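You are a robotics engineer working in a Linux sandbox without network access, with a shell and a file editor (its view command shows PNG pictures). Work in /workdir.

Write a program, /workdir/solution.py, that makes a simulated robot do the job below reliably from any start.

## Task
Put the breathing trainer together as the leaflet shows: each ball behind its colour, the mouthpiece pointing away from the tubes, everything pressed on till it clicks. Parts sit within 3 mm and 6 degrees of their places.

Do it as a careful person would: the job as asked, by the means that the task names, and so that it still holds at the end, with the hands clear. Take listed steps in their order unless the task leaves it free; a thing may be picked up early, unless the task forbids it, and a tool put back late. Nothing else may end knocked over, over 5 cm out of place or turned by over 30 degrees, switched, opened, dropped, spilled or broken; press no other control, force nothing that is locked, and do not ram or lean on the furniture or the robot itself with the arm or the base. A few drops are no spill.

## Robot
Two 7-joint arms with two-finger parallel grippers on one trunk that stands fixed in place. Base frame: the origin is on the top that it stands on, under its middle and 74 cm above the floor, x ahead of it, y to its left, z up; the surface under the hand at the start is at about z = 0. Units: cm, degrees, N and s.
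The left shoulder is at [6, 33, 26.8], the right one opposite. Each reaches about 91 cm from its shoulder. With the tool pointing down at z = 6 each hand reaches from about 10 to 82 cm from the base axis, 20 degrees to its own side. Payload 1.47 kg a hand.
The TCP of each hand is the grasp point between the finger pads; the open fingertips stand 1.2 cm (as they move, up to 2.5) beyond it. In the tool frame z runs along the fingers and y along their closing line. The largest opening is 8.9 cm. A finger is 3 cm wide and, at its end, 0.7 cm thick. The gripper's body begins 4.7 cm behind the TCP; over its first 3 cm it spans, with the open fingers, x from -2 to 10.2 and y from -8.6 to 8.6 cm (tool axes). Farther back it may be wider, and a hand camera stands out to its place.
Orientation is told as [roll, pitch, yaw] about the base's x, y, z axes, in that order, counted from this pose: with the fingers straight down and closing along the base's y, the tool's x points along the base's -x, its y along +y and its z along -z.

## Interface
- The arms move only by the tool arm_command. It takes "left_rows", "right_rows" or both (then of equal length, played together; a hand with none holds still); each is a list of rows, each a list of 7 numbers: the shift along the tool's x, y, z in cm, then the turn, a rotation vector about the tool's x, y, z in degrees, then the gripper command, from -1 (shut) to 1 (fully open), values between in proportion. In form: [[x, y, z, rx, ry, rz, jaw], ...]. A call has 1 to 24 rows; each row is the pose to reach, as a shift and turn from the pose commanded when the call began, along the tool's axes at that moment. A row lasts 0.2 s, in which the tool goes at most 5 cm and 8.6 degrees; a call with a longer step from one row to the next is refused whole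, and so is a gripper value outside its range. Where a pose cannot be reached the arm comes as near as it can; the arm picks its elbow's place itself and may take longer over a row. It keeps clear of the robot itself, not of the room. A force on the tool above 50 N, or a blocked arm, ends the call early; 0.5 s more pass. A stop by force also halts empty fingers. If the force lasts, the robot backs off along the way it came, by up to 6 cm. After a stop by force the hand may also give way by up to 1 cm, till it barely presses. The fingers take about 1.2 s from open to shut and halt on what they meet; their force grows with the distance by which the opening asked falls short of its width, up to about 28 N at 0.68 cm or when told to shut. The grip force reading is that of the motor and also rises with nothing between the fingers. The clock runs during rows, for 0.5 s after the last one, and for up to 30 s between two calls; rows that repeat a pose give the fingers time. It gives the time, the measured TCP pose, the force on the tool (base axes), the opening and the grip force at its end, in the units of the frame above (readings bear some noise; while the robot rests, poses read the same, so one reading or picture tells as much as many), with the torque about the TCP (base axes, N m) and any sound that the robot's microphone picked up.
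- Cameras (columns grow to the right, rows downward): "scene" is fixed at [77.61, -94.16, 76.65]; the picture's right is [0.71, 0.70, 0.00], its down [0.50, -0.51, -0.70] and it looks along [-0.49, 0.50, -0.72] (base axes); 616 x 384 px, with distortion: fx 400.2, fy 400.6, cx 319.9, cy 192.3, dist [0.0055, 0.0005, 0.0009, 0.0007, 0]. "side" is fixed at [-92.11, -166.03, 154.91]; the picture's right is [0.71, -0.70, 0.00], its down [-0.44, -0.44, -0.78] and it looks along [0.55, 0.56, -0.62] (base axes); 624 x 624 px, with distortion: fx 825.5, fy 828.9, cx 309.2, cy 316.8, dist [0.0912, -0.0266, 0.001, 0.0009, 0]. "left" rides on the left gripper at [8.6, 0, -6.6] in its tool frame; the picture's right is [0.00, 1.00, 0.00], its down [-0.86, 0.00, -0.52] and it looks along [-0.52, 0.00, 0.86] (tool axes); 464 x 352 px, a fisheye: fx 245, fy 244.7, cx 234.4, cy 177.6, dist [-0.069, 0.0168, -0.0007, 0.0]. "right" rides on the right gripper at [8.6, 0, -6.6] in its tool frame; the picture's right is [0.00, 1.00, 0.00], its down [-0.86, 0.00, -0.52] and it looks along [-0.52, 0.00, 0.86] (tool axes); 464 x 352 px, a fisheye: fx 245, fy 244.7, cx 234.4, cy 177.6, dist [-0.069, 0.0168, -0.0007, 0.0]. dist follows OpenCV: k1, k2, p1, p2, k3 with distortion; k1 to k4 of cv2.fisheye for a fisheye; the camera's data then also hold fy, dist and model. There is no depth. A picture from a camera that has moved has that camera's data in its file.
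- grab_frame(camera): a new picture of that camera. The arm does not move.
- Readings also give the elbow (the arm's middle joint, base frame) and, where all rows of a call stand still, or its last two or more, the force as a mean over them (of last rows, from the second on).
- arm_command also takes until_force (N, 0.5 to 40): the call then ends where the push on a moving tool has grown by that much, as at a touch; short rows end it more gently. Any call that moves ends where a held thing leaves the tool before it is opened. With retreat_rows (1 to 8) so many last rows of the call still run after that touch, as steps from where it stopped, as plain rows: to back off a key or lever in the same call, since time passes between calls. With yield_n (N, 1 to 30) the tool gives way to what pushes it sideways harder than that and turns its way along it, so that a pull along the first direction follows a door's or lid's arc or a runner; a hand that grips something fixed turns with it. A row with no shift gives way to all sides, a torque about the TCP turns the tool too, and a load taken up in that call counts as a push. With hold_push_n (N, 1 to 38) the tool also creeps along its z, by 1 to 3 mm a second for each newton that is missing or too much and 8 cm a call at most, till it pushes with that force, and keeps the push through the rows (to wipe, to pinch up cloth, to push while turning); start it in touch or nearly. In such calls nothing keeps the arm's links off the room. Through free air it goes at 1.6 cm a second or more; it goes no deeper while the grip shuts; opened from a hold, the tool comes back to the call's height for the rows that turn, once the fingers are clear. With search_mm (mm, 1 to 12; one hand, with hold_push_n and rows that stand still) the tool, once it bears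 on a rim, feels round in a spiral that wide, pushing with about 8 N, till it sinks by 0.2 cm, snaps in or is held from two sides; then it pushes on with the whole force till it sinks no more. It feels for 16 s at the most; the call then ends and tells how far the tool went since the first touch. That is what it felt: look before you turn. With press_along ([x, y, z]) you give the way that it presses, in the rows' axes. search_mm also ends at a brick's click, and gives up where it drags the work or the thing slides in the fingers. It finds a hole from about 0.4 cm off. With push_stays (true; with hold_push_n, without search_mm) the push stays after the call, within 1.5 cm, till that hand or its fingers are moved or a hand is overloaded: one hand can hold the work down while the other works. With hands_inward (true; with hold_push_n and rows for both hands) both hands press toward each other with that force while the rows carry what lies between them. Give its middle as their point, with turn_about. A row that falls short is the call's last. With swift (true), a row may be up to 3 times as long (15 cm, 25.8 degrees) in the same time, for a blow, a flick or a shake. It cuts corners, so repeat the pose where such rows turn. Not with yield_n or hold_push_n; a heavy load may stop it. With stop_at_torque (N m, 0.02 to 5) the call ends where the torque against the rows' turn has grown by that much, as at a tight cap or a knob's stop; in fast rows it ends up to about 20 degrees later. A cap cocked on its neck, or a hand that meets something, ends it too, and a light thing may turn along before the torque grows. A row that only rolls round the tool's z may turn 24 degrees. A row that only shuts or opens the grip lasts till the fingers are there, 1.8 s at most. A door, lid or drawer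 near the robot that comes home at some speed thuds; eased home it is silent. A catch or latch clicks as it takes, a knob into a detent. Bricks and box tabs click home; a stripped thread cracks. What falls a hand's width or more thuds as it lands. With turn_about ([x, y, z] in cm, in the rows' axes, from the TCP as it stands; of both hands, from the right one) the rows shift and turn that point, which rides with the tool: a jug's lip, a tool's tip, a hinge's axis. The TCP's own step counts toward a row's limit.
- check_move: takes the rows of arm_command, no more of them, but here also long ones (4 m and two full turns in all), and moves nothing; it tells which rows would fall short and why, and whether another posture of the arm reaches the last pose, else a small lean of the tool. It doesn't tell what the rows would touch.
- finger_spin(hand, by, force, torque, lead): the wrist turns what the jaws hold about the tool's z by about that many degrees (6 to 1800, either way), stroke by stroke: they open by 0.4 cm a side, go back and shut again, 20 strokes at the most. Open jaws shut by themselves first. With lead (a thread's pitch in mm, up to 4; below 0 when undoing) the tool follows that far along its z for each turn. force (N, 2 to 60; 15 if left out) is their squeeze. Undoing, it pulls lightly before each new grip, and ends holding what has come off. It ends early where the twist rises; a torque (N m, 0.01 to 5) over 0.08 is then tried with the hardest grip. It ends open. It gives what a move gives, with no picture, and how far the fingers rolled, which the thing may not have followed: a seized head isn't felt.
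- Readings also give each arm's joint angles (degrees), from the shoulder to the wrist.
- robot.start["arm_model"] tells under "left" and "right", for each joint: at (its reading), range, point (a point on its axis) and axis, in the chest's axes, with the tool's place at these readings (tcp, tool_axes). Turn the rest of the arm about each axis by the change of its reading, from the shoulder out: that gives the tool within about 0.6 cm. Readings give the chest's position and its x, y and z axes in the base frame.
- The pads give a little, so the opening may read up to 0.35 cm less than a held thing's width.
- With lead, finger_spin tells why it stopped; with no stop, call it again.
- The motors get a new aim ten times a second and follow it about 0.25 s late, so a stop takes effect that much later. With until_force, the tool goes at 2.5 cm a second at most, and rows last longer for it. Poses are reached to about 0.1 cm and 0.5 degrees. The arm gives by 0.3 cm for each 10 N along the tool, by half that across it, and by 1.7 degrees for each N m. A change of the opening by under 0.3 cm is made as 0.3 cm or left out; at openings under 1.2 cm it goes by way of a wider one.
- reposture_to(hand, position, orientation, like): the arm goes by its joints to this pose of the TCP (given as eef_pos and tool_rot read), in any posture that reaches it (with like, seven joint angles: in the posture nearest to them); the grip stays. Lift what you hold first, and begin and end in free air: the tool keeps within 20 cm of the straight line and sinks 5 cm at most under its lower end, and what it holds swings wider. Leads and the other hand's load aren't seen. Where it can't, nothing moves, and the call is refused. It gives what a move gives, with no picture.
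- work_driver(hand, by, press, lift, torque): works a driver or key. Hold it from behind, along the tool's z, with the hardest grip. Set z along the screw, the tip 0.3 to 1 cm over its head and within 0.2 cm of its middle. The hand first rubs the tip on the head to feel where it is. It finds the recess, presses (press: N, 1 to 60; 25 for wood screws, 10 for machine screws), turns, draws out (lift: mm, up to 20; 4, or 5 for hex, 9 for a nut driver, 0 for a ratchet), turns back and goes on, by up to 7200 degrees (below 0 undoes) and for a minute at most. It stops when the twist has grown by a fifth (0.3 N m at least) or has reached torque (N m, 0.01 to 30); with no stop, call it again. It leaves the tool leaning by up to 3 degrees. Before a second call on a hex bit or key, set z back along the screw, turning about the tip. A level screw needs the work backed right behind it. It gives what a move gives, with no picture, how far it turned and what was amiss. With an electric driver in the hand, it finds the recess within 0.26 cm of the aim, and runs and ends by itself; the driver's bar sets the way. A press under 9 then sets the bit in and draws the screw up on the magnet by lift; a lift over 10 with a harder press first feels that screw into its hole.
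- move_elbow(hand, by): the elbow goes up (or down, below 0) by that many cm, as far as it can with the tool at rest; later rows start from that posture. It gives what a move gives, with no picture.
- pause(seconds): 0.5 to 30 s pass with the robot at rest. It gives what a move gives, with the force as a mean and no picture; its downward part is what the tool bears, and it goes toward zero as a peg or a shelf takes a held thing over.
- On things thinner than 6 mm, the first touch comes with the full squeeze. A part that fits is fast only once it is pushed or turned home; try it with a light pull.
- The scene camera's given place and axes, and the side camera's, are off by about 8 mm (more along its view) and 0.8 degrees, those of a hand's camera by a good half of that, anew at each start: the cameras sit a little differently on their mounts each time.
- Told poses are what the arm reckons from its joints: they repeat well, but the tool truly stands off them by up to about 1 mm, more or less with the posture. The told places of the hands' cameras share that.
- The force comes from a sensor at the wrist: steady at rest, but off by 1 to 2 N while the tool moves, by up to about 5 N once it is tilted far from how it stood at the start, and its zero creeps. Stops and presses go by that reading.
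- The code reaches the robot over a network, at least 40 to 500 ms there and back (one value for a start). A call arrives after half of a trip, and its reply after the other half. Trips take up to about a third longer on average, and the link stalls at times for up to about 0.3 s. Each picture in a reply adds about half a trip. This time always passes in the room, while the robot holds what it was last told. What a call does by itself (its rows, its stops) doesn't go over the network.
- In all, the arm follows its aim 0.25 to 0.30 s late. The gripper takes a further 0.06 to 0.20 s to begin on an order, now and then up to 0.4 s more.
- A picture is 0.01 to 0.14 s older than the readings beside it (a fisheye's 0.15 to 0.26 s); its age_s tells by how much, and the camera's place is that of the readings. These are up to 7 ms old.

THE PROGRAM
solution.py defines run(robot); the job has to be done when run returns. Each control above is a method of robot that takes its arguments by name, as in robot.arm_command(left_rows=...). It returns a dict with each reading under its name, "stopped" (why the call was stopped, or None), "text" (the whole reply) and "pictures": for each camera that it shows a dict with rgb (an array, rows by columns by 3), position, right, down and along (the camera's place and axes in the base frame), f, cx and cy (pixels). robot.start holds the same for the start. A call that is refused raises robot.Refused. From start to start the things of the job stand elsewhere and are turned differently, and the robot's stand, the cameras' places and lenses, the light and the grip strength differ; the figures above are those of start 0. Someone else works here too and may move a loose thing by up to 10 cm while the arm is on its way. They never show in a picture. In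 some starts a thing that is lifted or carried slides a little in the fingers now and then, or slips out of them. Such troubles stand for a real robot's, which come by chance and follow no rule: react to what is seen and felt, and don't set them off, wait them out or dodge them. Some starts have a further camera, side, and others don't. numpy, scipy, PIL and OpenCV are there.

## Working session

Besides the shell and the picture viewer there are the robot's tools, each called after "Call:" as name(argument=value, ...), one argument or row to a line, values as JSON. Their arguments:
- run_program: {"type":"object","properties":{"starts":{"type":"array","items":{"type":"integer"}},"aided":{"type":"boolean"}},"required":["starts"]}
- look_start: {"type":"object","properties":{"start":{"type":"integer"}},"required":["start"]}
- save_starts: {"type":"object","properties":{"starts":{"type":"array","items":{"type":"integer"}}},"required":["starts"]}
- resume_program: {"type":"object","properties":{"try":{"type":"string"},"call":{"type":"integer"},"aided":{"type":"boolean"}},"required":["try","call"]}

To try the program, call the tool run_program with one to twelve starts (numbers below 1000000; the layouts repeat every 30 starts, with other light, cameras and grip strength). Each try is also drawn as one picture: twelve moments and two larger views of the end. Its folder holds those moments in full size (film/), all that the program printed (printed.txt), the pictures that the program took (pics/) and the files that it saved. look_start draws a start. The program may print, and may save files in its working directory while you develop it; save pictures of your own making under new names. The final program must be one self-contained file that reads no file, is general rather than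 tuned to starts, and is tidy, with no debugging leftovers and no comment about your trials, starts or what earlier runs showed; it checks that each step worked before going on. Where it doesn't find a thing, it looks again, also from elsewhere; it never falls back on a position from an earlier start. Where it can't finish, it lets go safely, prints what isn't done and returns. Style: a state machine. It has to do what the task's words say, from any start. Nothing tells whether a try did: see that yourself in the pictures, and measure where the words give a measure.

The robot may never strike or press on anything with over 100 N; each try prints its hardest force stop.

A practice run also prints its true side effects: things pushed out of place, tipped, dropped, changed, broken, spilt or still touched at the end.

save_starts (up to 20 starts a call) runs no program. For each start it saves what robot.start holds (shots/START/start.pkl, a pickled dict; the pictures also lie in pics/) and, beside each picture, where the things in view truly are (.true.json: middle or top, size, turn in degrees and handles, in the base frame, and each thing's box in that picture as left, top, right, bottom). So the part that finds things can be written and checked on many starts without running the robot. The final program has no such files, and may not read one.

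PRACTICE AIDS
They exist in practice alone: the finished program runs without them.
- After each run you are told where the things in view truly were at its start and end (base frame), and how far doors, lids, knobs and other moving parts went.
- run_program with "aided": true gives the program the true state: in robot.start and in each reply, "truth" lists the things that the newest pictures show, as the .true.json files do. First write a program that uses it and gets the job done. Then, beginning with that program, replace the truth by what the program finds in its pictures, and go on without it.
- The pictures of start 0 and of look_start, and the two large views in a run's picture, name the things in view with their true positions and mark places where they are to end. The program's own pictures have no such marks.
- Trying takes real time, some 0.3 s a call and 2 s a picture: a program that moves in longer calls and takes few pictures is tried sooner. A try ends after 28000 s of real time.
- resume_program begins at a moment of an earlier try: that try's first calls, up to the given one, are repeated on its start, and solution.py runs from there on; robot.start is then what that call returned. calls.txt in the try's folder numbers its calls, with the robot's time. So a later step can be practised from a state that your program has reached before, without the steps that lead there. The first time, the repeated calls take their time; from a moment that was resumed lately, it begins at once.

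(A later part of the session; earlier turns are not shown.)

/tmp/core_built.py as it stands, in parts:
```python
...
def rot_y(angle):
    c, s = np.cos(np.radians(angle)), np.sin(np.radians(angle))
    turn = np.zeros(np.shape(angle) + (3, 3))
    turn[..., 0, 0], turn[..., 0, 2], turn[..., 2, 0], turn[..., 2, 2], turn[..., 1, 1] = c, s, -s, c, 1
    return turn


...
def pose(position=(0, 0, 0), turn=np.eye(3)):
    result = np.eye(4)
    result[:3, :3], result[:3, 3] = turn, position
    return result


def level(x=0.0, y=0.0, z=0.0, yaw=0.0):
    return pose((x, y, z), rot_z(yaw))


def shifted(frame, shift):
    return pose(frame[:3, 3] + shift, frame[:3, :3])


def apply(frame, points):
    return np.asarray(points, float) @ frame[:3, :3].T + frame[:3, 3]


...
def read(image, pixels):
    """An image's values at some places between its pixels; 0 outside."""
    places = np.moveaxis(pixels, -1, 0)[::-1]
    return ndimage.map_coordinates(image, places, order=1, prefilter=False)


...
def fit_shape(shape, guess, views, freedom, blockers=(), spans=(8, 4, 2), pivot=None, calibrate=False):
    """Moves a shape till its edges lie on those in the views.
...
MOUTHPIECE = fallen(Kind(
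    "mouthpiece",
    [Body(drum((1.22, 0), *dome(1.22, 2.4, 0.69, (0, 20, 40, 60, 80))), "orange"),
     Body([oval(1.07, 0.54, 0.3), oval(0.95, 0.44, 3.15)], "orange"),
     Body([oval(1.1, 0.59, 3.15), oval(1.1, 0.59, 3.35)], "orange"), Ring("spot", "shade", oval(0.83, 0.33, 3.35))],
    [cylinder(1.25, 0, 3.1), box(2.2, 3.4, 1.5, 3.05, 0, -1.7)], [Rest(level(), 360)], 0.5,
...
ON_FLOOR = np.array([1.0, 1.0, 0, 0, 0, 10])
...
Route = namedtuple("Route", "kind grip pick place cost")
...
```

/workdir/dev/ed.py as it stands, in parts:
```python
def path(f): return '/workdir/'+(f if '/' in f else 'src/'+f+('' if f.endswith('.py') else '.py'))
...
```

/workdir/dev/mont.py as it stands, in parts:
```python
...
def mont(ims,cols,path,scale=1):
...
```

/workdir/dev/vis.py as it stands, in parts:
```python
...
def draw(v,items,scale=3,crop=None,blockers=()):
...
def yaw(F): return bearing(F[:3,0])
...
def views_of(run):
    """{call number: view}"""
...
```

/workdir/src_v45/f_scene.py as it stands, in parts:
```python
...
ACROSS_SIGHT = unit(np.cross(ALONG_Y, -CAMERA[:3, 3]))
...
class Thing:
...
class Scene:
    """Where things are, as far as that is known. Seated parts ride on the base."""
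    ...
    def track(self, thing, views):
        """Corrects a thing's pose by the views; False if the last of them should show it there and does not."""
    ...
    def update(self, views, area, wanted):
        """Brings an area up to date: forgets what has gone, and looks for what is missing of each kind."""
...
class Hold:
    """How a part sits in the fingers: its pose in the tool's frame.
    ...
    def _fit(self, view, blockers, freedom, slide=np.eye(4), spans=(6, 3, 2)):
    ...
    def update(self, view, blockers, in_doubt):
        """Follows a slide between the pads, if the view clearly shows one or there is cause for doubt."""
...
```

View /tmp/m.png

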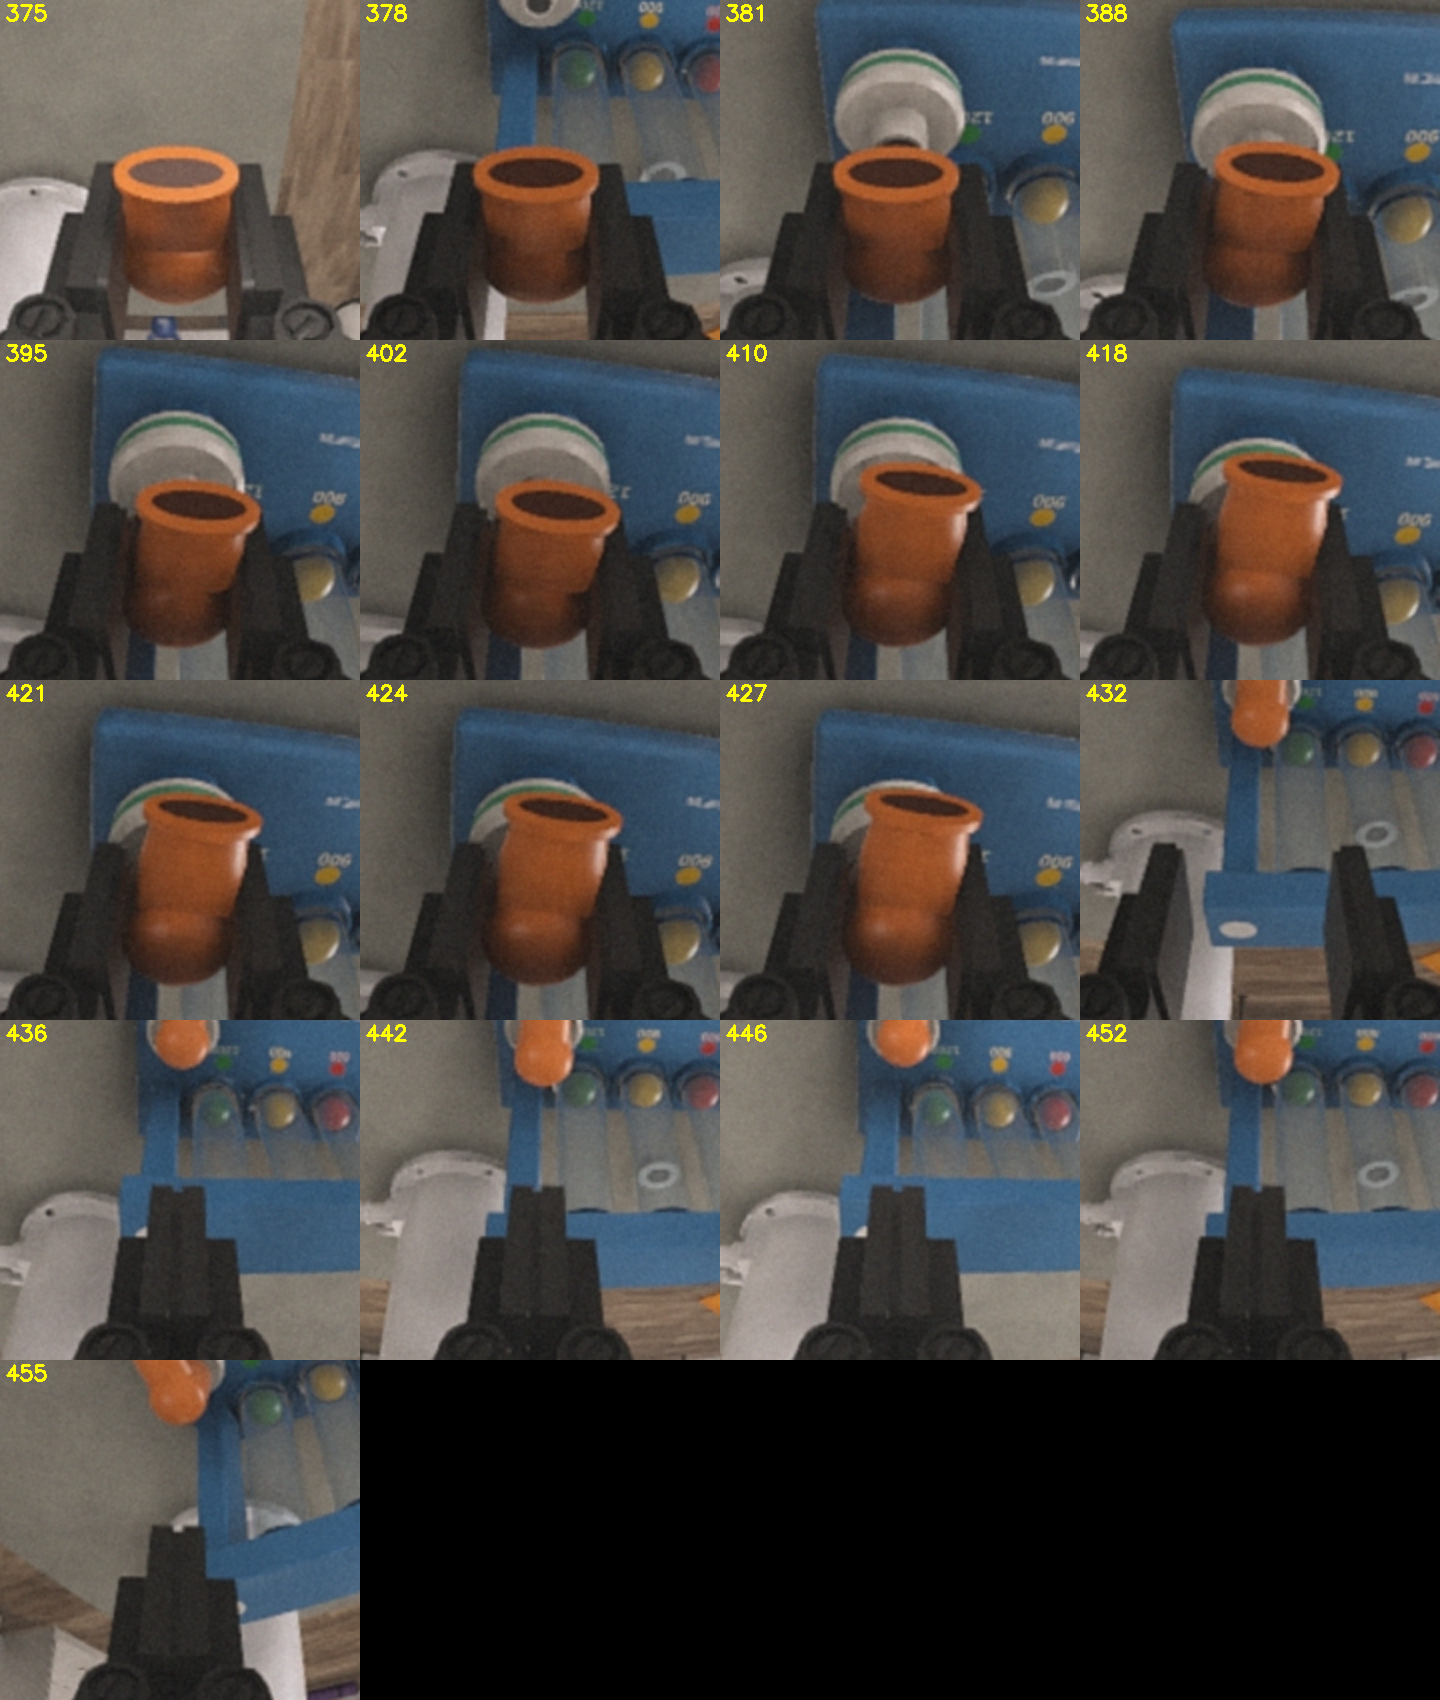

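```bash
cd /workdir; for r in 039 040 041 042 043 044 045; do python3 dev/sum.py $r 2000; done | sed -E 's/^([0-9]+_start[0-9]+).*fil[^|]*\| (mou.*)$/\1 \2/' | sed -E 's/mou> (V |SLID |F )*\| //g' | grep -E "t0\.[7-9]|t1\.|!!|P0\.[3-9]|P-0\.[3-9]" | cut -c1-200; tail -5 src/f_scene.py; cat > /tmp/h.py <<'E'
import sys; sys.path.insert(0,'/workdir/dev')
from replay import *
run='045_start255'; V=views_of(run)
F=level(31.12,-44.98,1.55,0)
v0=V[372]; 
th=Thing(MOUTHPIECE,level(30,-45,0,90)); sc=Scene(); sc.loose.append(th); sc.track(th,[V[n] for n in V if 359<n<372]); print(th.pose[:3,3],yaw(th.pose))
g=MOUTHPIECE.grips[0]; hold=inv(v0.tool)@th.pose; hold=shifted(hold,apply(hold,g.point)*(0,-1,0))
h=Hold(Route(MOUTHPIECE,g,None,None,0),hold,v0,[]); print(h.first_score,h.first_match)
ims=[]
for n in (375,378,381,388,395,402,410,418,421,427):
    v=V[n]; R=[]
    for far,tip in product((0,-.5,.5,-1,1),(0,-10,10,-22,22,-34,34)):
        f=h._fit(v,[],(0.15,0,0.15,0,1.5,3),pose(far*ACROSS_SIGHT,rot_y(tip)),(10,5,2)); fr=inv(h.bias)@f.pose
        R.append((round(f.score,2),far,tip,np.r_[apply(fr,g.point)-apply(hold,g.point),np.degrees(Rotation.from_matrix(fr[:3,:3]@hold[:3,:3].T).as_rotvec())],f))
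    R.sort(key=lambda r:-r[0]); print(n,*[r[:4] for r in R[:3]],sep='\n   ')
    ims.append(draw(v,[(h.shape,v.tool@R[0][4].pose)],4,450))
    h.update(v,[],False)
mont(ims,4,'/tmp/m.png')
E
python3 /tmp/h.py
```

```text
039_start32 F | tub t0.09 P0.01* | tub DROP | tub t0.08 P0.01* F | tub !!tube is not where it was@136 F | tub !!tube is not where it was@165 F | tub !!tube is not where it was@181 F | tub !!tube is no
039_start69 F | tub t0.06 P-0.04* | tub DROP | tub !!tube is not where it was@98 F | tub !!tube is not where it was@114 F | tub !!tube is not where it was@124 F V | tub> V | tub> | tub t0.62 t0.03 P-0
040_start31 mou t0.71 t0.99 SLID t0.62 SLID P-0.10 SLID !!mouthpiece is not in its seat@402 t0.45 SLID P0.02* END
040_start69 F | tub t0.11 P-0.03* | tub t0.09 !!tube does not click in this seat@106 t0.12 P0.01* | tub t0.07 P-0.02* | red | yel | gre | cov t0.10 P0.02* V | fil> SLID | fil> | fil> | fil> | fil t0.2
041_start215 mou t0.59 SLID !!mouthpiece is not in its seat@421 SLID SLID t0.94 t0.60 SLID P0.17* END
044_start244 mou t0.93 SLID t0.42 SLID !!mouthpiece is not in its seat@387 | mou !!mouthpiece has shifted@404 | mou t1.32 t1.20 t0.98 !!mouthpiece is not in its seat@449 SLID t0.36 P-0.18* END
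044_start245 mou t0.74 t0.55 SLID P0.07* END
044_start246 F | bas> V | bas> SLID | tub t0.11 P0.02* | tub | tub t0.04 P-0.07* F V | tub> | tub> | tub t0.08 P-0.04* | red | yel !!yellow ball is not where it was@288 F !!yellow ball is nowhere to b
044_start247 mou t0.72 SLID t0.56 P0.03* END
044_start248 mou SLID t-0.23 SLID P-0.54 P-1.00* END
044_start249 mou t0.73 SLID t0.53 SLID P0.01* END
045_start246 mou !!mouthpiece is not where it was@352 F | mou t0.56 P-0.00* END
045_start251 mou t0.57 SLID !!mouthpiece is not in its seat@355 | mou SLID t0.60 SLID P-0.02* END
045_start255 mou SLID t0.76 SLID t0.88 t0.78 t0.87 t0.57 P0.56 P0.56 P0.52 P10.45 !!mouthpiece did not click home@439 P10.44 !!mouthpiece did not click home@449 F !!mouthpiece is nowhere to be seen@54
045_start257 mou SLID t0.67 SLID P0.50 SLID P-0.13* END
        slide = norm(apply(frame, marks) - apply(self.pose, marks), axis=1).max()
        if believable(self.kind, best) and slide > least_slide:
            self.pose = frame


[ 30.07 -44.95   0.  ] 88.21110355499115
0.9822669654845132 0.9491525423728814
375
   (np.float64(0.98), 0, 0, array([ 0.02, -0.  , -0.02,  0.  , -1.43,  0.04]))
   (np.float64(0.97), -0.5, -10, array([-0.05,  0.  , -0.  , -0.01, -2.32, -0.01]))
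   (np.float64(0.79), 0.5, 10, array([ 0.19,  0.  ,  0.47,  0.  ,  6.61, -0.13]))
378
   (np.float64(0.81), 0, 0, array([-0.07,  0.  ,  0.05, -0.01, -1.86, -0.01]))
   (np.float64(0.76), -0.5, -10, array([-0.14,  0.  ,  0.04, -0.03, -3.17, -0.06]))
   (np.float64(0.58), 0.5, 10, array([ 0.12,  0.  ,  0.53,  0.  ,  6.29, -0.09]))
381
   (np.float64(0.65), 0.5, 10, array([ 0.09,  0.  ,  0.53,  0.  ,  5.85, -0.06]))
   (np.float64(0.61), 0, 0, array([-0.07,  0.  ,  0.04, -0.  , -1.92,  0.02]))
   (np.float64(0.54), 1, 22, array([ 0.55,  0.  ,  1.02,  0.03, 17.53, -0.02]))
388
   (np.float64(0.64), 0, 0, array([-0.01, -0.  , -0.06,  1.19, -4.51,  6.67]))
   (np.float64(0.63), -0.5, -10, array([-0.08, -0.03, -0.14,  1.87, -6.64,  6.92]))
   (np.float64(0.58), 0.5, 10, array([0.09, 0.03, 0.59, 0.61, 4.37, 6.54]))
395
   (np.float64(0.63), 0, 0, array([-0.04, -0.  , -0.09,  1.19, -5.89,  7.19]))
   (np.float64(0.49), 0.5, 10, array([0.06, 0.  , 0.68, 1.75, 4.16, 7.14]))
   (np.float64(0.48), -0.5, -10, array([ -0.1 ,  -0.  ,  -0.34,   1.  , -10.18,   7.35]))
402
   (np.float64(0.65), 0, 0, array([-0.05, -0.  , -0.08,  1.14, -5.97,  6.91]))
   (np.float64(0.53), 0.5, 10, array([0.07, 0.  , 0.62, 1.74, 4.03, 7.04]))
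   (np.float64(0.46), -0.5, -10, array([ -0.1 ,  -0.  ,  -0.36,   0.88, -10.34,   6.93]))
410
   (np.float64(0.58), 0, -10, array([  0.01,  -0.  ,  -0.12,   0.89, -13.65,   7.8 ]))
   (np.float64(0.54), 0.5, 0, array([-0.04,  0.  ,  0.55,  1.17, -6.44,  7.31]))
   (np.float64(0.46), 1, 10, array([0.32, 0.  , 0.93, 1.73, 4.23, 6.74]))
418
   (np.float64(0.58), 0.5, -10, array([ -0.17,   0.01,   0.69,   0.99, -12.43,   7.88]))
   (np.float64(0.57), 0, -10, array([  0.08,  -0.  ,  -0.1 ,   0.82, -17.38,   8.48]))
   (np.float64(0.56), -0.5, -22, array([ -0.16,  -0.  ,  -0.03,   0.46, -22.49,   7.86]))
421
   (np.float64(0.63), -0.5, -22, array([ -0.18,  -0.  ,   0.03,   0.48, -22.12,   7.86]))
   (np.float64(0.55), 0, -22, array([ -0.31,   0.  ,   0.12,  -0.05, -24.46,   6.83]))
   (np.float64(0.54), 0, -10, array([  0.07,  -0.  ,  -0.1 ,   0.83, -17.49,   8.54]))
427
   (np.float64(0.6), 0.5, -10, array([ -0.13,   0.01,   0.65,   0.91, -14.8 ,   8.17]))
   (np.float64(0.57), 0, -22, array([ -0.06,   0.  ,  -0.02,   0.6 , -22.91,   8.34]))
   (np.float64(0.54), 0, -10, array([  0.12,  -0.  ,  -0.05,   0.84, -18.64,   8.86]))
```

View /tmp/m.png

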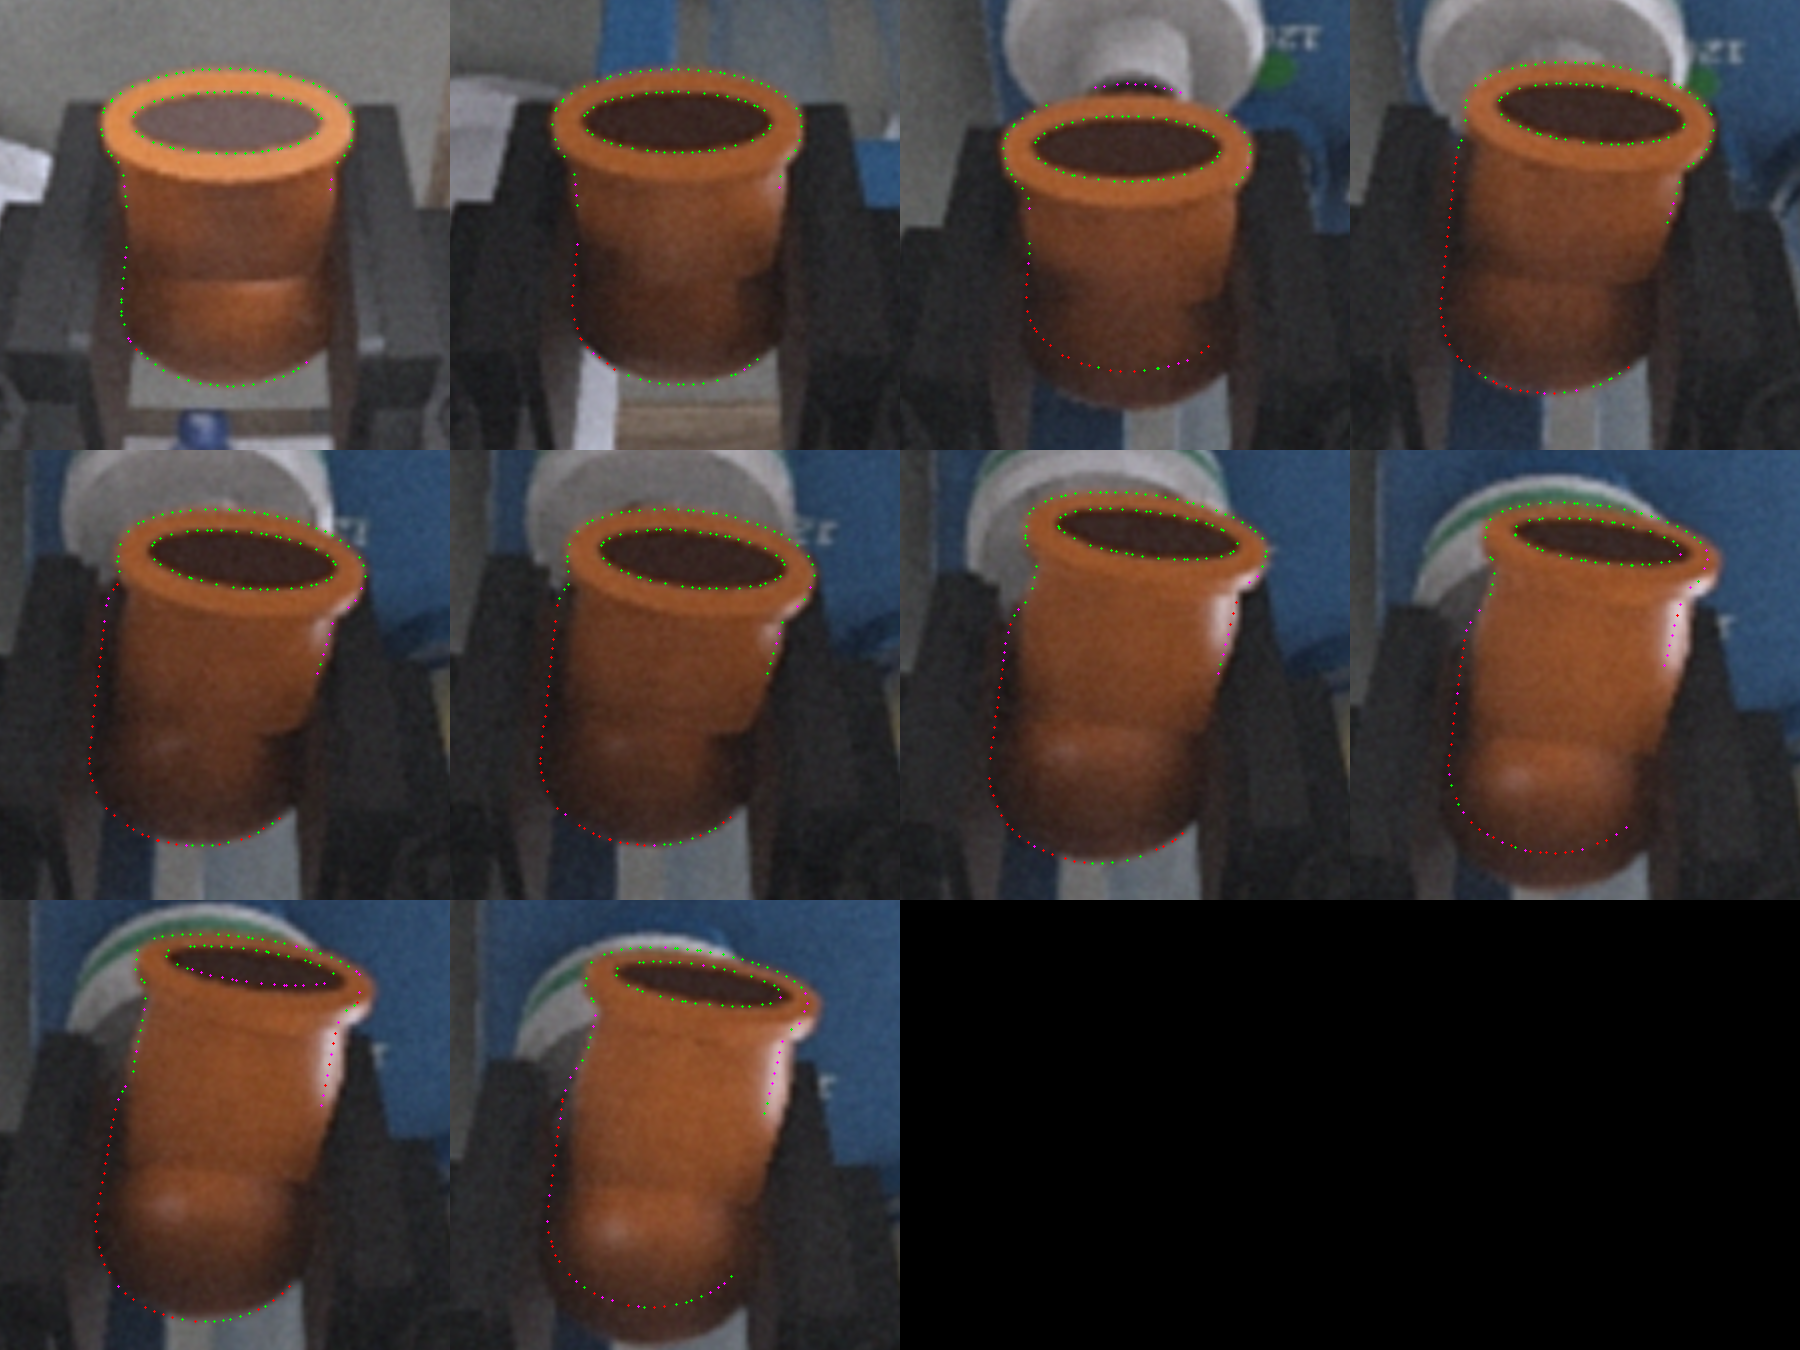

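```bash
cd /workdir; cat src/d_vision.py
```

```text
# ---------------------------------------------------------------- pictures and fitting shapes to them

# How to get a channel from a white-balanced picture, the least step at an edge, and the least value inside it.
Channel = namedtuple("Channel", "formula step inside", defaults=(-np.inf,))
CHANNELS = {
    "blue": Channel(lambda r, g, b: b - r, 0.10, 0.15),
    "tint": Channel(lambda r, g, b: (b - r).clip(-0.02, 0.16), 0.025),
    "ink": Channel(lambda r, g, b: 0.85 * b - 1.15 * r, 0.035),
    "shade": Channel(lambda r, g, b: -(r + g) / 2, 0.06),
    "red": Channel(lambda r, g, b: r - g - 1.5 * (g - b).clip(0), 0.10, 0.15),
    "orange": Channel(lambda r, g, b: np.minimum(2 * (r - g) - (g - b).clip(0), 2.5 * (g - b)), 0.10, 0.12),
    "yellow": Channel(lambda r, g, b: np.minimum(g - b - 0.6 * (r - g).clip(0), r - b), 0.07, 0.10),
    "green": Channel(lambda r, g, b: g - np.maximum(r, b), 0.06, 0.08),
    "paint": Channel(lambda r, g, b: np.maximum(r, g) - b, 0.12),
    "band": Channel(lambda r, g, b: g - r, 0.04),
    "white": Channel(lambda r, g, b: np.minimum(np.minimum(r, g), b), 0.10),
    "dark": Channel(lambda r, g, b: -b, 0.12),
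}
SEEN_THROUGH_TUBES = ("ink", "red", "yellow", "green")
LOST_AGAINST_BLUE = ("tint", "ink")


class Lens:
    """What is learnt about the hand camera: its true seat on the mount, and its colour cast."""

    def __init__(self, start):
        self.mount = inv(tool_pose(start, "right")) @ told_camera(start["pictures"]["right"])
        self.offset = np.eye(4)
        self.cast = np.ones(3)


def told_camera(picture):
    axes = np.c_[picture["right"], picture["down"], picture["along"]]
    return pose(picture["position"], Rotation.from_matrix(axes).as_matrix())


class View:
    """A picture of the hand camera. Its blockers are the (pose, body) pairs of the hand."""

    def __init__(self, picture, lens, gap):
        self.picture, self.lens = picture, lens
        self.told = told_camera(picture)
        self.tool = self.told @ inv(lens.mount)
        self.blockers = [(self.tool, body) for body in hand_bodies(round(gap, 1))]
        lit = ndimage.binary_opening(picture["rgb"].max(axis=2) < 22, iterations=3, border_value=1) == 0
        self.usable = ndimage.binary_erosion(lit, iterations=5).astype(np.float32)
        self.channels = {}

    @property
    def camera(self):
        return self.told @ self.lens.offset

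    def channel(self, name):
        key = name, *self.lens.cast
        if key not in self.channels:
            rgb = (self.picture["rgb"] / self.lens.cast).astype(np.float32)
            rgb /= np.median(rgb[self.usable > 0].mean(axis=1))
            self.channels[key] = CHANNELS[name].formula(*rgb.transpose(2, 0, 1))
        return self.channels[key]

    def channel_without(self, name, blockers):
        """A channel in which the blockers that stand out in it are painted over like the table."""
        image = self.channel(name).copy()
        shade = float(np.median(image[self.usable > 0]))
        for frame, body in blockers:
            if body.stands_out_in(name):
                outline = self.pixels(apply(frame, np.vstack([*body.ends, sum(body.ends) / 2])))
                cv2.fillConvexPoly(image, cv2.convexHull(outline.round().astype(np.int32)), shade)
        return image

    def pixels(self, points, camera=None):
        x, y, z = np.moveaxis(apply(inv(self.camera if camera is None else camera), points), -1, 0)
        aside = np.hypot(x, y) + 1e-9
        angle = np.minimum(np.arctan2(aside, z), 1.6)
        scale = angle * np.polyval([*self.picture["dist"][::-1], 1], angle ** 2) / aside
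        return np.stack([self.picture["f"] * x * scale + self.picture["cx"],
                         self.picture["fy"] * y * scale + self.picture["cy"]], axis=-1)

    def shows(self, pixels):
        return read(self.usable, pixels) > 0.99


def read(image, pixels):
    """An image's values at some places between its pixels; 0 outside."""
    places = np.moveaxis(pixels, -1, 0)[::-1]
    return ndimage.map_coordinates(image, places, order=1, prefilter=False)


class Body:
    """A convex piece of a thing. With a channel, its outline is an edge to look for."""

    ridge = False

    def __init__(self, cloud, channel=None, clear=False):
        hull = ConvexHull(np.vstack(cloud))
        self.channel, self.clear = channel, clear
        self.planes = np.unique(hull.equations.round(5), axis=0)
        self.centre = hull.points[hull.vertices].mean(axis=0)
        self.size = norm(hull.points - self.centre, axis=1).max()
        face, corner = np.nonzero(hull.neighbors > np.arange(len(hull.neighbors))[:, None])
        self.faces = hull.equations[face], hull.equations[hull.neighbors[face, corner]]
        self.ends = [hull.points[hull.simplices[face, (corner + k) % 3]] for k in (1, 2)]

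    def stands_out_in(self, channel):
        return bool(channel) and (self.channel == channel or self.channel == "blue" and channel in LOST_AGAINST_BLUE)

    def edges(self, eye):
        """The two ends and the outward direction of each piece of the outline."""
        on_outline = (self.faces[0] @ np.r_[eye, 1] > 0) != (self.faces[1] @ np.r_[eye, 1] > 0)
        first, second = (ends[on_outline] for ends in self.ends)
        outward = unit(np.cross(second - first, first - eye))
        return first, second, outward * np.sign(((first - self.centre) * outward).sum(axis=1))[:, None]

    def met_at(self, eye, points, grown):
        """Where the rays from the eye to some points enter the body: 1 at the point, infinite if never."""
        rays = points - eye
        result = np.full(len(points), np.inf)
        near = norm(np.cross(unit(rays), self.centre - eye), axis=1) < self.size + 2 * abs(grown)
        if near.any():
            slope = rays[near] @ self.planes[:, :3].T + 1e-12
            crossing = (grown - self.planes @ np.r_[eye, 1]) / slope
            enter = np.where(slope < 0, crossing, -np.inf).max(axis=1)
            leave = np.where(slope > 0, crossing, np.inf).min(axis=1)
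            result[near] = np.where((enter < leave) & (leave > 0), enter, np.inf)
        return result


class Ring:
    """A loop on a thing: the rim of a flat "spot", a band's "top" or "bottom", a thin "line" or its near "arc"."""

    def __init__(self, style, channel, points):
        self.channel, self.ridge = channel, style in ("line", "arc")
        self.centre, self.points = points.mean(axis=0), points
        radial = unit(points - self.centre)
        axial = unit(np.cross(np.roll(radial, 1, axis=0), radial))
        self.outward = {"top": axial, "bottom": -axial}.get(style, radial)
        self.facing = {"spot": axial, "line": None}.get(style, radial)
        self.least_facing = 0.4 if style in ("top", "bottom") else 0.2

    def edges(self, eye):
        seen = slice(None)
        if self.facing is not None:
            seen = (unit(eye - self.points) * self.facing).sum(axis=1) > self.least_facing
        return self.points[seen], np.roll(self.points, 1, axis=0)[seen], self.outward[seen]


def corners(xs, ys, zs):
    return np.array([(x, y, z) for x in xs for y in ys for z in zs], float)


@lru_cache(maxsize=None)
def hand_bodies(gap):
    half, tip = gap / 2, tip_reach(gap)
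    width = (-PAD_HALF_WIDTH, PAD_HALF_WIDTH)
    bodies = [Body([corners((-2.2, 2.2), (-5, 5), (-4.7, -9))])]
    for side in (1, -1):
        root = corners(width, (side * half, side * (half + 1.8)), (tip - 3.8,))
        bodies.append(Body([root, corners(width, (side * half, side * (half + 0.8)), (tip,))]))
        bodies.append(Body([root, corners(width, (side * 0.8, side * (4.9 + 0.81 * half)), (-3.2 - 0.67 * half, -8))]))
    return bodies


def unblocked(eye, points, blockers, channel=None, grown=0.15):
    """Which points are neither hidden by a blocker nor seen against one that looks alike."""
    free = np.ones(len(points), bool)
    for frame, body in blockers:
        blends = body.stands_out_in(channel)
        if blends or not (body.clear and channel in SEEN_THROUGH_TUBES):
            to_body = inv(frame)
            met = body.met_at(apply(to_body, eye), apply(to_body, points), grown)
            free &= met > (1e9 if blends else 1 - 2 * abs(grown) / norm(points - eye, axis=1))
    return free


def bodies_at(frame, shape):
    return [(frame, piece) for piece in shape if isinstance(piece, Body)]


def edge_points(piece, shape, eye, spacing):
    """Points on a piece's edge as seen from the eye, a given angle apart, with the ways along and out."""
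    first, second, outward = piece.edges(eye)
    if not len(first):
        return first, second, outward
    lengths = np.r_[0, norm(unit(first - eye) - unit(second - eye), axis=1).cumsum()]
    count = int(np.clip(lengths[-1] / spacing, 10, 120))
    along = np.interp((np.arange(count) + 0.5) / count * lengths[-1], lengths, np.arange(len(lengths)))
    index = along.astype(int)
    direction = second[index] - first[index]
    points = first[index] + direction * (along - index)[:, None]
    own = [pair for pair in bodies_at(np.eye(4), shape) if pair[1] is not piece]
    keep = unblocked(eye, points, own, piece.channel, -0.04 if isinstance(piece, Ring) else 0.03)
    return points[keep], unit(direction)[keep], outward[index][keep]


def edge_samples(piece, shape, frame, view, blockers):
    """Points on a piece's edge that the view shows: in the thing's frame, in the picture, and their normals."""
    eye = view.camera[:3, 3]
    points, direction, outward = edge_points(piece, shape, apply(inv(frame), eye), 0.01)
    here, ahead, outside = view.pixels(apply(frame, [points, points + 0.01 * direction, points + 0.01 * outward]))
    normals = unit((ahead - here)[:, ::-1] * (1, -1))
    normals *= np.where(((outside - here) * normals).sum(axis=1) < 0, -1, 1)[:, None]
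    keep = view.shows(here) & unblocked(eye, apply(frame, points), view.blockers + blockers, piece.channel)
    return points[keep], here[keep], normals[keep]


def edge_offsets(view, piece, pixels, normals, span):
    """How far along each normal the edge lies in the picture; NaN where there is none."""
    steps = np.arange(-span - 4, span + 4.1, 0.5)
    profiles = read(view.channel(piece.channel), pixels[:, None] + normals[:, None] * steps[:, None])
    if piece.ridge:
        smooth = ndimage.gaussian_filter1d(profiles, 1.8, axis=1, mode="nearest")
        flanks = np.roll(smooth, 7, axis=1), np.roll(smooth, -7, axis=1)
        is_line = smooth - np.maximum(*flanks) > 0.3 * (smooth - np.minimum(*flanks))
        response = (smooth - sum(flanks) / 2) * np.where(ndimage.maximum_filter1d(is_line, 3, axis=1), 1.5, 0)
    else:
        response = -ndimage.gaussian_filter1d(profiles, 1.6, axis=1, order=1, mode="nearest") * 5
    before, middle, after = response[:, 7:-9], response[:, 8:-8], response[:, 9:-7]
    peaks = (middle >= before) & (middle > after) & (middle > CHANNELS[piece.channel].step)
    peaks &= profiles[:, 4:-12] > CHANNELS[piece.channel].inside
    best = np.argmax(peaks * middle * (1 - 0.6 * (steps[8:-8] / span) ** 2), axis=1)
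    before, middle, after, found = (a[np.arange(len(best)), best] for a in (before, middle, after, peaks))
    fraction = 0.25 * (before - after) / np.minimum(before - 2 * middle + after, -1e-9)
    return np.where(found, steps[8:-8][best] + fraction, np.nan)


def small_move(values):
    return pose(values[:3], rot_vector(values[3:]))


# score: the share of the expected edges that were found in place; seen: how many points were tried;
# cues: in how many channels the edges were found.
Fit = namedtuple("Fit", "pose score seen cues", defaults=(0.0, 0, 0))


def fit_shape(shape, guess, views, freedom, blockers=(), spans=(8, 4, 2), pivot=None, calibrate=False):
    """Moves a shape till its edges lie on those in the views.

    freedom tells how far it is expected to shift along and turn about the pivot's axes.
    With calibrate, the camera's seat on its mount is corrected as well.
    """
    if pivot is None:
        pivot = pose(apply(guess, shape[0].centre))
    if not views:
        return Fit(guess)
    lens = views[0].lens
    spread = np.r_[freedom, np.array([0.4, 0.4, 0.4, 0.5, 0.5, 0.5]) * calibrate]
    scales = np.diag(spread)[:, spread > 0]
    values, first_offset = np.zeros(scales.shape[1]), lens.offset

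    def poses(values):
        change = scales @ values
        return pivot @ small_move(change[:6]) @ inv(pivot) @ guess, first_offset @ small_move(change[6:])

    def misses(values):
        frame, offset = poses(values)
        return np.concatenate([((view.pixels(apply(frame, points), view.told @ offset) - found) * normals).sum(axis=1)
                               for view, points, found, normals in matches])

    for span in spans:
        frame, matches, owners = poses(values)[0], [], []
        for view in views:
            parts = []
            for number, piece in enumerate(shape):
                if piece.channel:
                    points, pixels, normals = edge_samples(piece, shape, frame, view, list(blockers))
                    if len(points):
                        offsets = edge_offsets(view, piece, pixels, normals, span)
                        parts.append((points, pixels + normals * offsets[:, None], normals))
                        owners += [number] * len(points)
            if parts:
                matches.append((view, *map(np.vstack, zip(*parts))))
        if len(owners) < 8:
            return Fit(guess)
        for _ in range(3):
            miss = misses(values)
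            slopes = np.nan_to_num([(misses(values + 1e-3 * e) - miss) * 1e3 for e in np.eye(len(values))]).T
            miss = np.nan_to_num(miss)
            weighted = slopes.T / (1 + (4 * miss / span) ** 2)
            values = values - np.linalg.solve(weighted @ slopes + np.eye(len(values)), weighted @ miss + values)
        lens.offset = poses(values)[1]
    ranges = np.concatenate([norm(apply(frame, points) - view.camera[:3, 3], axis=1) for view, points, _, _ in matches])
    hits = np.bincount(owners, np.nan_to_num(abs(misses(values)), nan=9) < np.maximum(1.0, 20 / ranges))
    tried = np.bincount(owners).clip(1e-9)
    score = np.exp(np.average(np.log(0.15 + hits / tried), weights=np.sqrt(tried))) - 0.15
    cues = {piece.channel for piece in compress(shape, hits / tried > 0.5)}
    return Fit(poses(values)[0], score, len(owners), len(cues))


class Grid:
    """Square cells over a part of the table."""

    def __init__(self, low, high, cell):
        self.cell = cell
        self.x, self.y = np.meshgrid(np.arange(low[0], high[0], cell), np.arange(low[1], high[1], cell), indexing="ij")

    def points(self, z=0.0):
        return np.dstack([self.x, self.y, np.full(self.x.shape, z)])

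    def sample(self, values, points):
        """The values of the cells at some points."""
        return read(values, (points[..., 1::-1] - (self.y[0, 0], self.x[0, 0])) / self.cell)

    def project(self, view, image, z):
        """An image laid on the level plane at a height, and how well the view shows each cell."""
        points, eye = self.points(z), view.camera[:3, 3]
        pixels = view.pixels(points)
        shown = view.shows(pixels)
        shown[shown] = unblocked(eye, points[shown], view.blockers)
        return read(image, pixels), shown * (30 / norm(points - eye, axis=2)) ** 4

    def contrast(self, image, inner, outers, enough):
        """For a stencil at each cell: the share of its inner points that stand out from their outer ones."""
        steps = np.round(np.array([inner, *outers]) / self.cell).astype(int)
        edge, (rows, columns) = abs(steps).max(), image.shape
        padded = np.pad(image, edge, mode="edge")
        total = np.zeros(image.shape, np.float32)
        for group in steps.transpose(1, 0, 2) + edge:
            inside, *outside = (padded[i:i + rows, j:j + columns] for i, j in group)
            total += (inside - np.maximum(outside[0], outside[-1])).clip(-enough / 4, enough)
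        return total / (enough * len(inner))

    def peaks(self, scores, count, least):
        """The (x, y, layer) of the highest separate peaks in a stack of score maps."""
        best = scores.max(axis=0)
        rows, columns = np.nonzero((best == ndimage.maximum_filter(best, int(3 / self.cell))) & (best > least))
        order = np.argsort(-best[rows, columns])[:count]
        return [(self.x[i, j], self.y[i, j], scores[:, i, j].argmax()) for i, j in zip(rows[order], columns[order])]


def likely_poses(shape, rest, floor, views, blockers, area):
    """Poses at which the pictures, laid on a level plane, show the outline that the shape has from above."""
    piece = shape[0]
    eye = apply(inv(rest.pose), 100 * UP)
    edges = [edge_points(other, shape, eye, 0.003) for other in shape if other.channel == piece.channel]
    points, _, outward = (np.vstack(arrays) for arrays in zip(*edges))
    chosen = np.linspace(0, len(points) - 1, min(len(points), 24)).astype(int)
    points, outward = apply(rest.pose, points[chosen]), unit(outward[chosen] @ rest.pose[:2, :3].T)
    depths = (0, -0.3, 0.3) if piece.ridge else (-0.6, 1.2)
    grid = Grid(*area, 0.12 if piece.ridge else 0.35)
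    stencil = np.array([points[:, :2] + depth * outward for depth in depths])
    yaws = np.arange(0, rest.period, 10 if rest.period == 180 else 20) if rest.period else [0]
    scores, weights = np.zeros((len(yaws), *grid.x.shape)), 0.03
    for view in views:
        image = view.channel_without(piece.channel, blockers)
        image, weight = grid.project(view, image, floor + np.median(points[:, 2]))
        if weight.max() > 0.05:
            weights = weights + weight
            for layer, yaw in zip(scores, yaws):
                inner, *outers = stencil @ rot_z(yaw)[:2, :2].T
                layer += weight * grid.contrast(image, inner, outers, 2 * CHANNELS[piece.channel].step)
    turns = (0, 180) if rest.period == 180 else (0,)
    return [level(x, y, floor, yaws[layer] + turn) @ rest.pose
            for x, y, layer in grid.peaks(scores / weights, 6 if piece.ridge else 4, 0.25) for turn in turns]
```

```bash
cd /workdir/dev; cat > mk_mou.py <<'E'
from replay import *
out=[]
for d in sorted(glob.glob('/workdir/runs/04[1-9]*/log.txt')):
    run=d.split('/')[-2]; txt=open(d).read().split('\n'); V=None; cur=None
    for l in txt:
        m=re.match(r"   plan \('([a-z ]+)', (\w+).*?'\[(.*?)\]'",l)
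        if m: name,seat=m[1],m[2]=='True'
        m=re.match(r'PICK call (\d+)',l)
        if m: n0=int(m[1]); cur=None
        m=re.match(r'   track mouthpiece True .* at \[(.*?)\]',l)
        if m: at=np.array(m[1].split(),float)
        if l.startswith('   hold0') and name=='mouthpiece' and seat:
            V=V or views_of(run); ns=[n for n in V if n>n0][:3]
            cur=dict(run=run,at=at,pick=[V[n] for n in ns[:2]],first=V[ns[2]],held=[],touched=[]); touched=False; out.append(cur)
        if l.startswith('   bear'): touched=True
        m=re.match(r'   hold .* n (\d+)$',l)
        if m and cur: cur['held'].append(V[int(m[1])]); cur['touched'].append(touched)
E=[]
for e in out:
    best=None
    for y in range(0,360,20):
        F=level(*e['at'][:2],0,y)@pose((0,1.05,0)); f=fit_shape(MOUTHPIECE.shape,F,e['pick'],ON_FLOOR,(),(12,6,3,2))
        if not best or f.score>best.score: best=f
    if best.score<.6: print('skip',e['run'],best.score); continue
    pk=lambda v:(v.picture,v.gap,v.n)
    l=e['first'].lens
    E.append(dict(run=e['run'],pose=best.pose,lens=(l.mount,l.offset,l.cast),first=pk(e['first']),held=[pk(v) for v in e['held']],touched=e['touched']))
pickle.dump(E,open('/tmp/mou.pkl','wb')); print(len(E))
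E
time python3 mk_mou.py
```

```text
54
real	1m2.907s
user	1m0.630s
sys	0m1.916s
```

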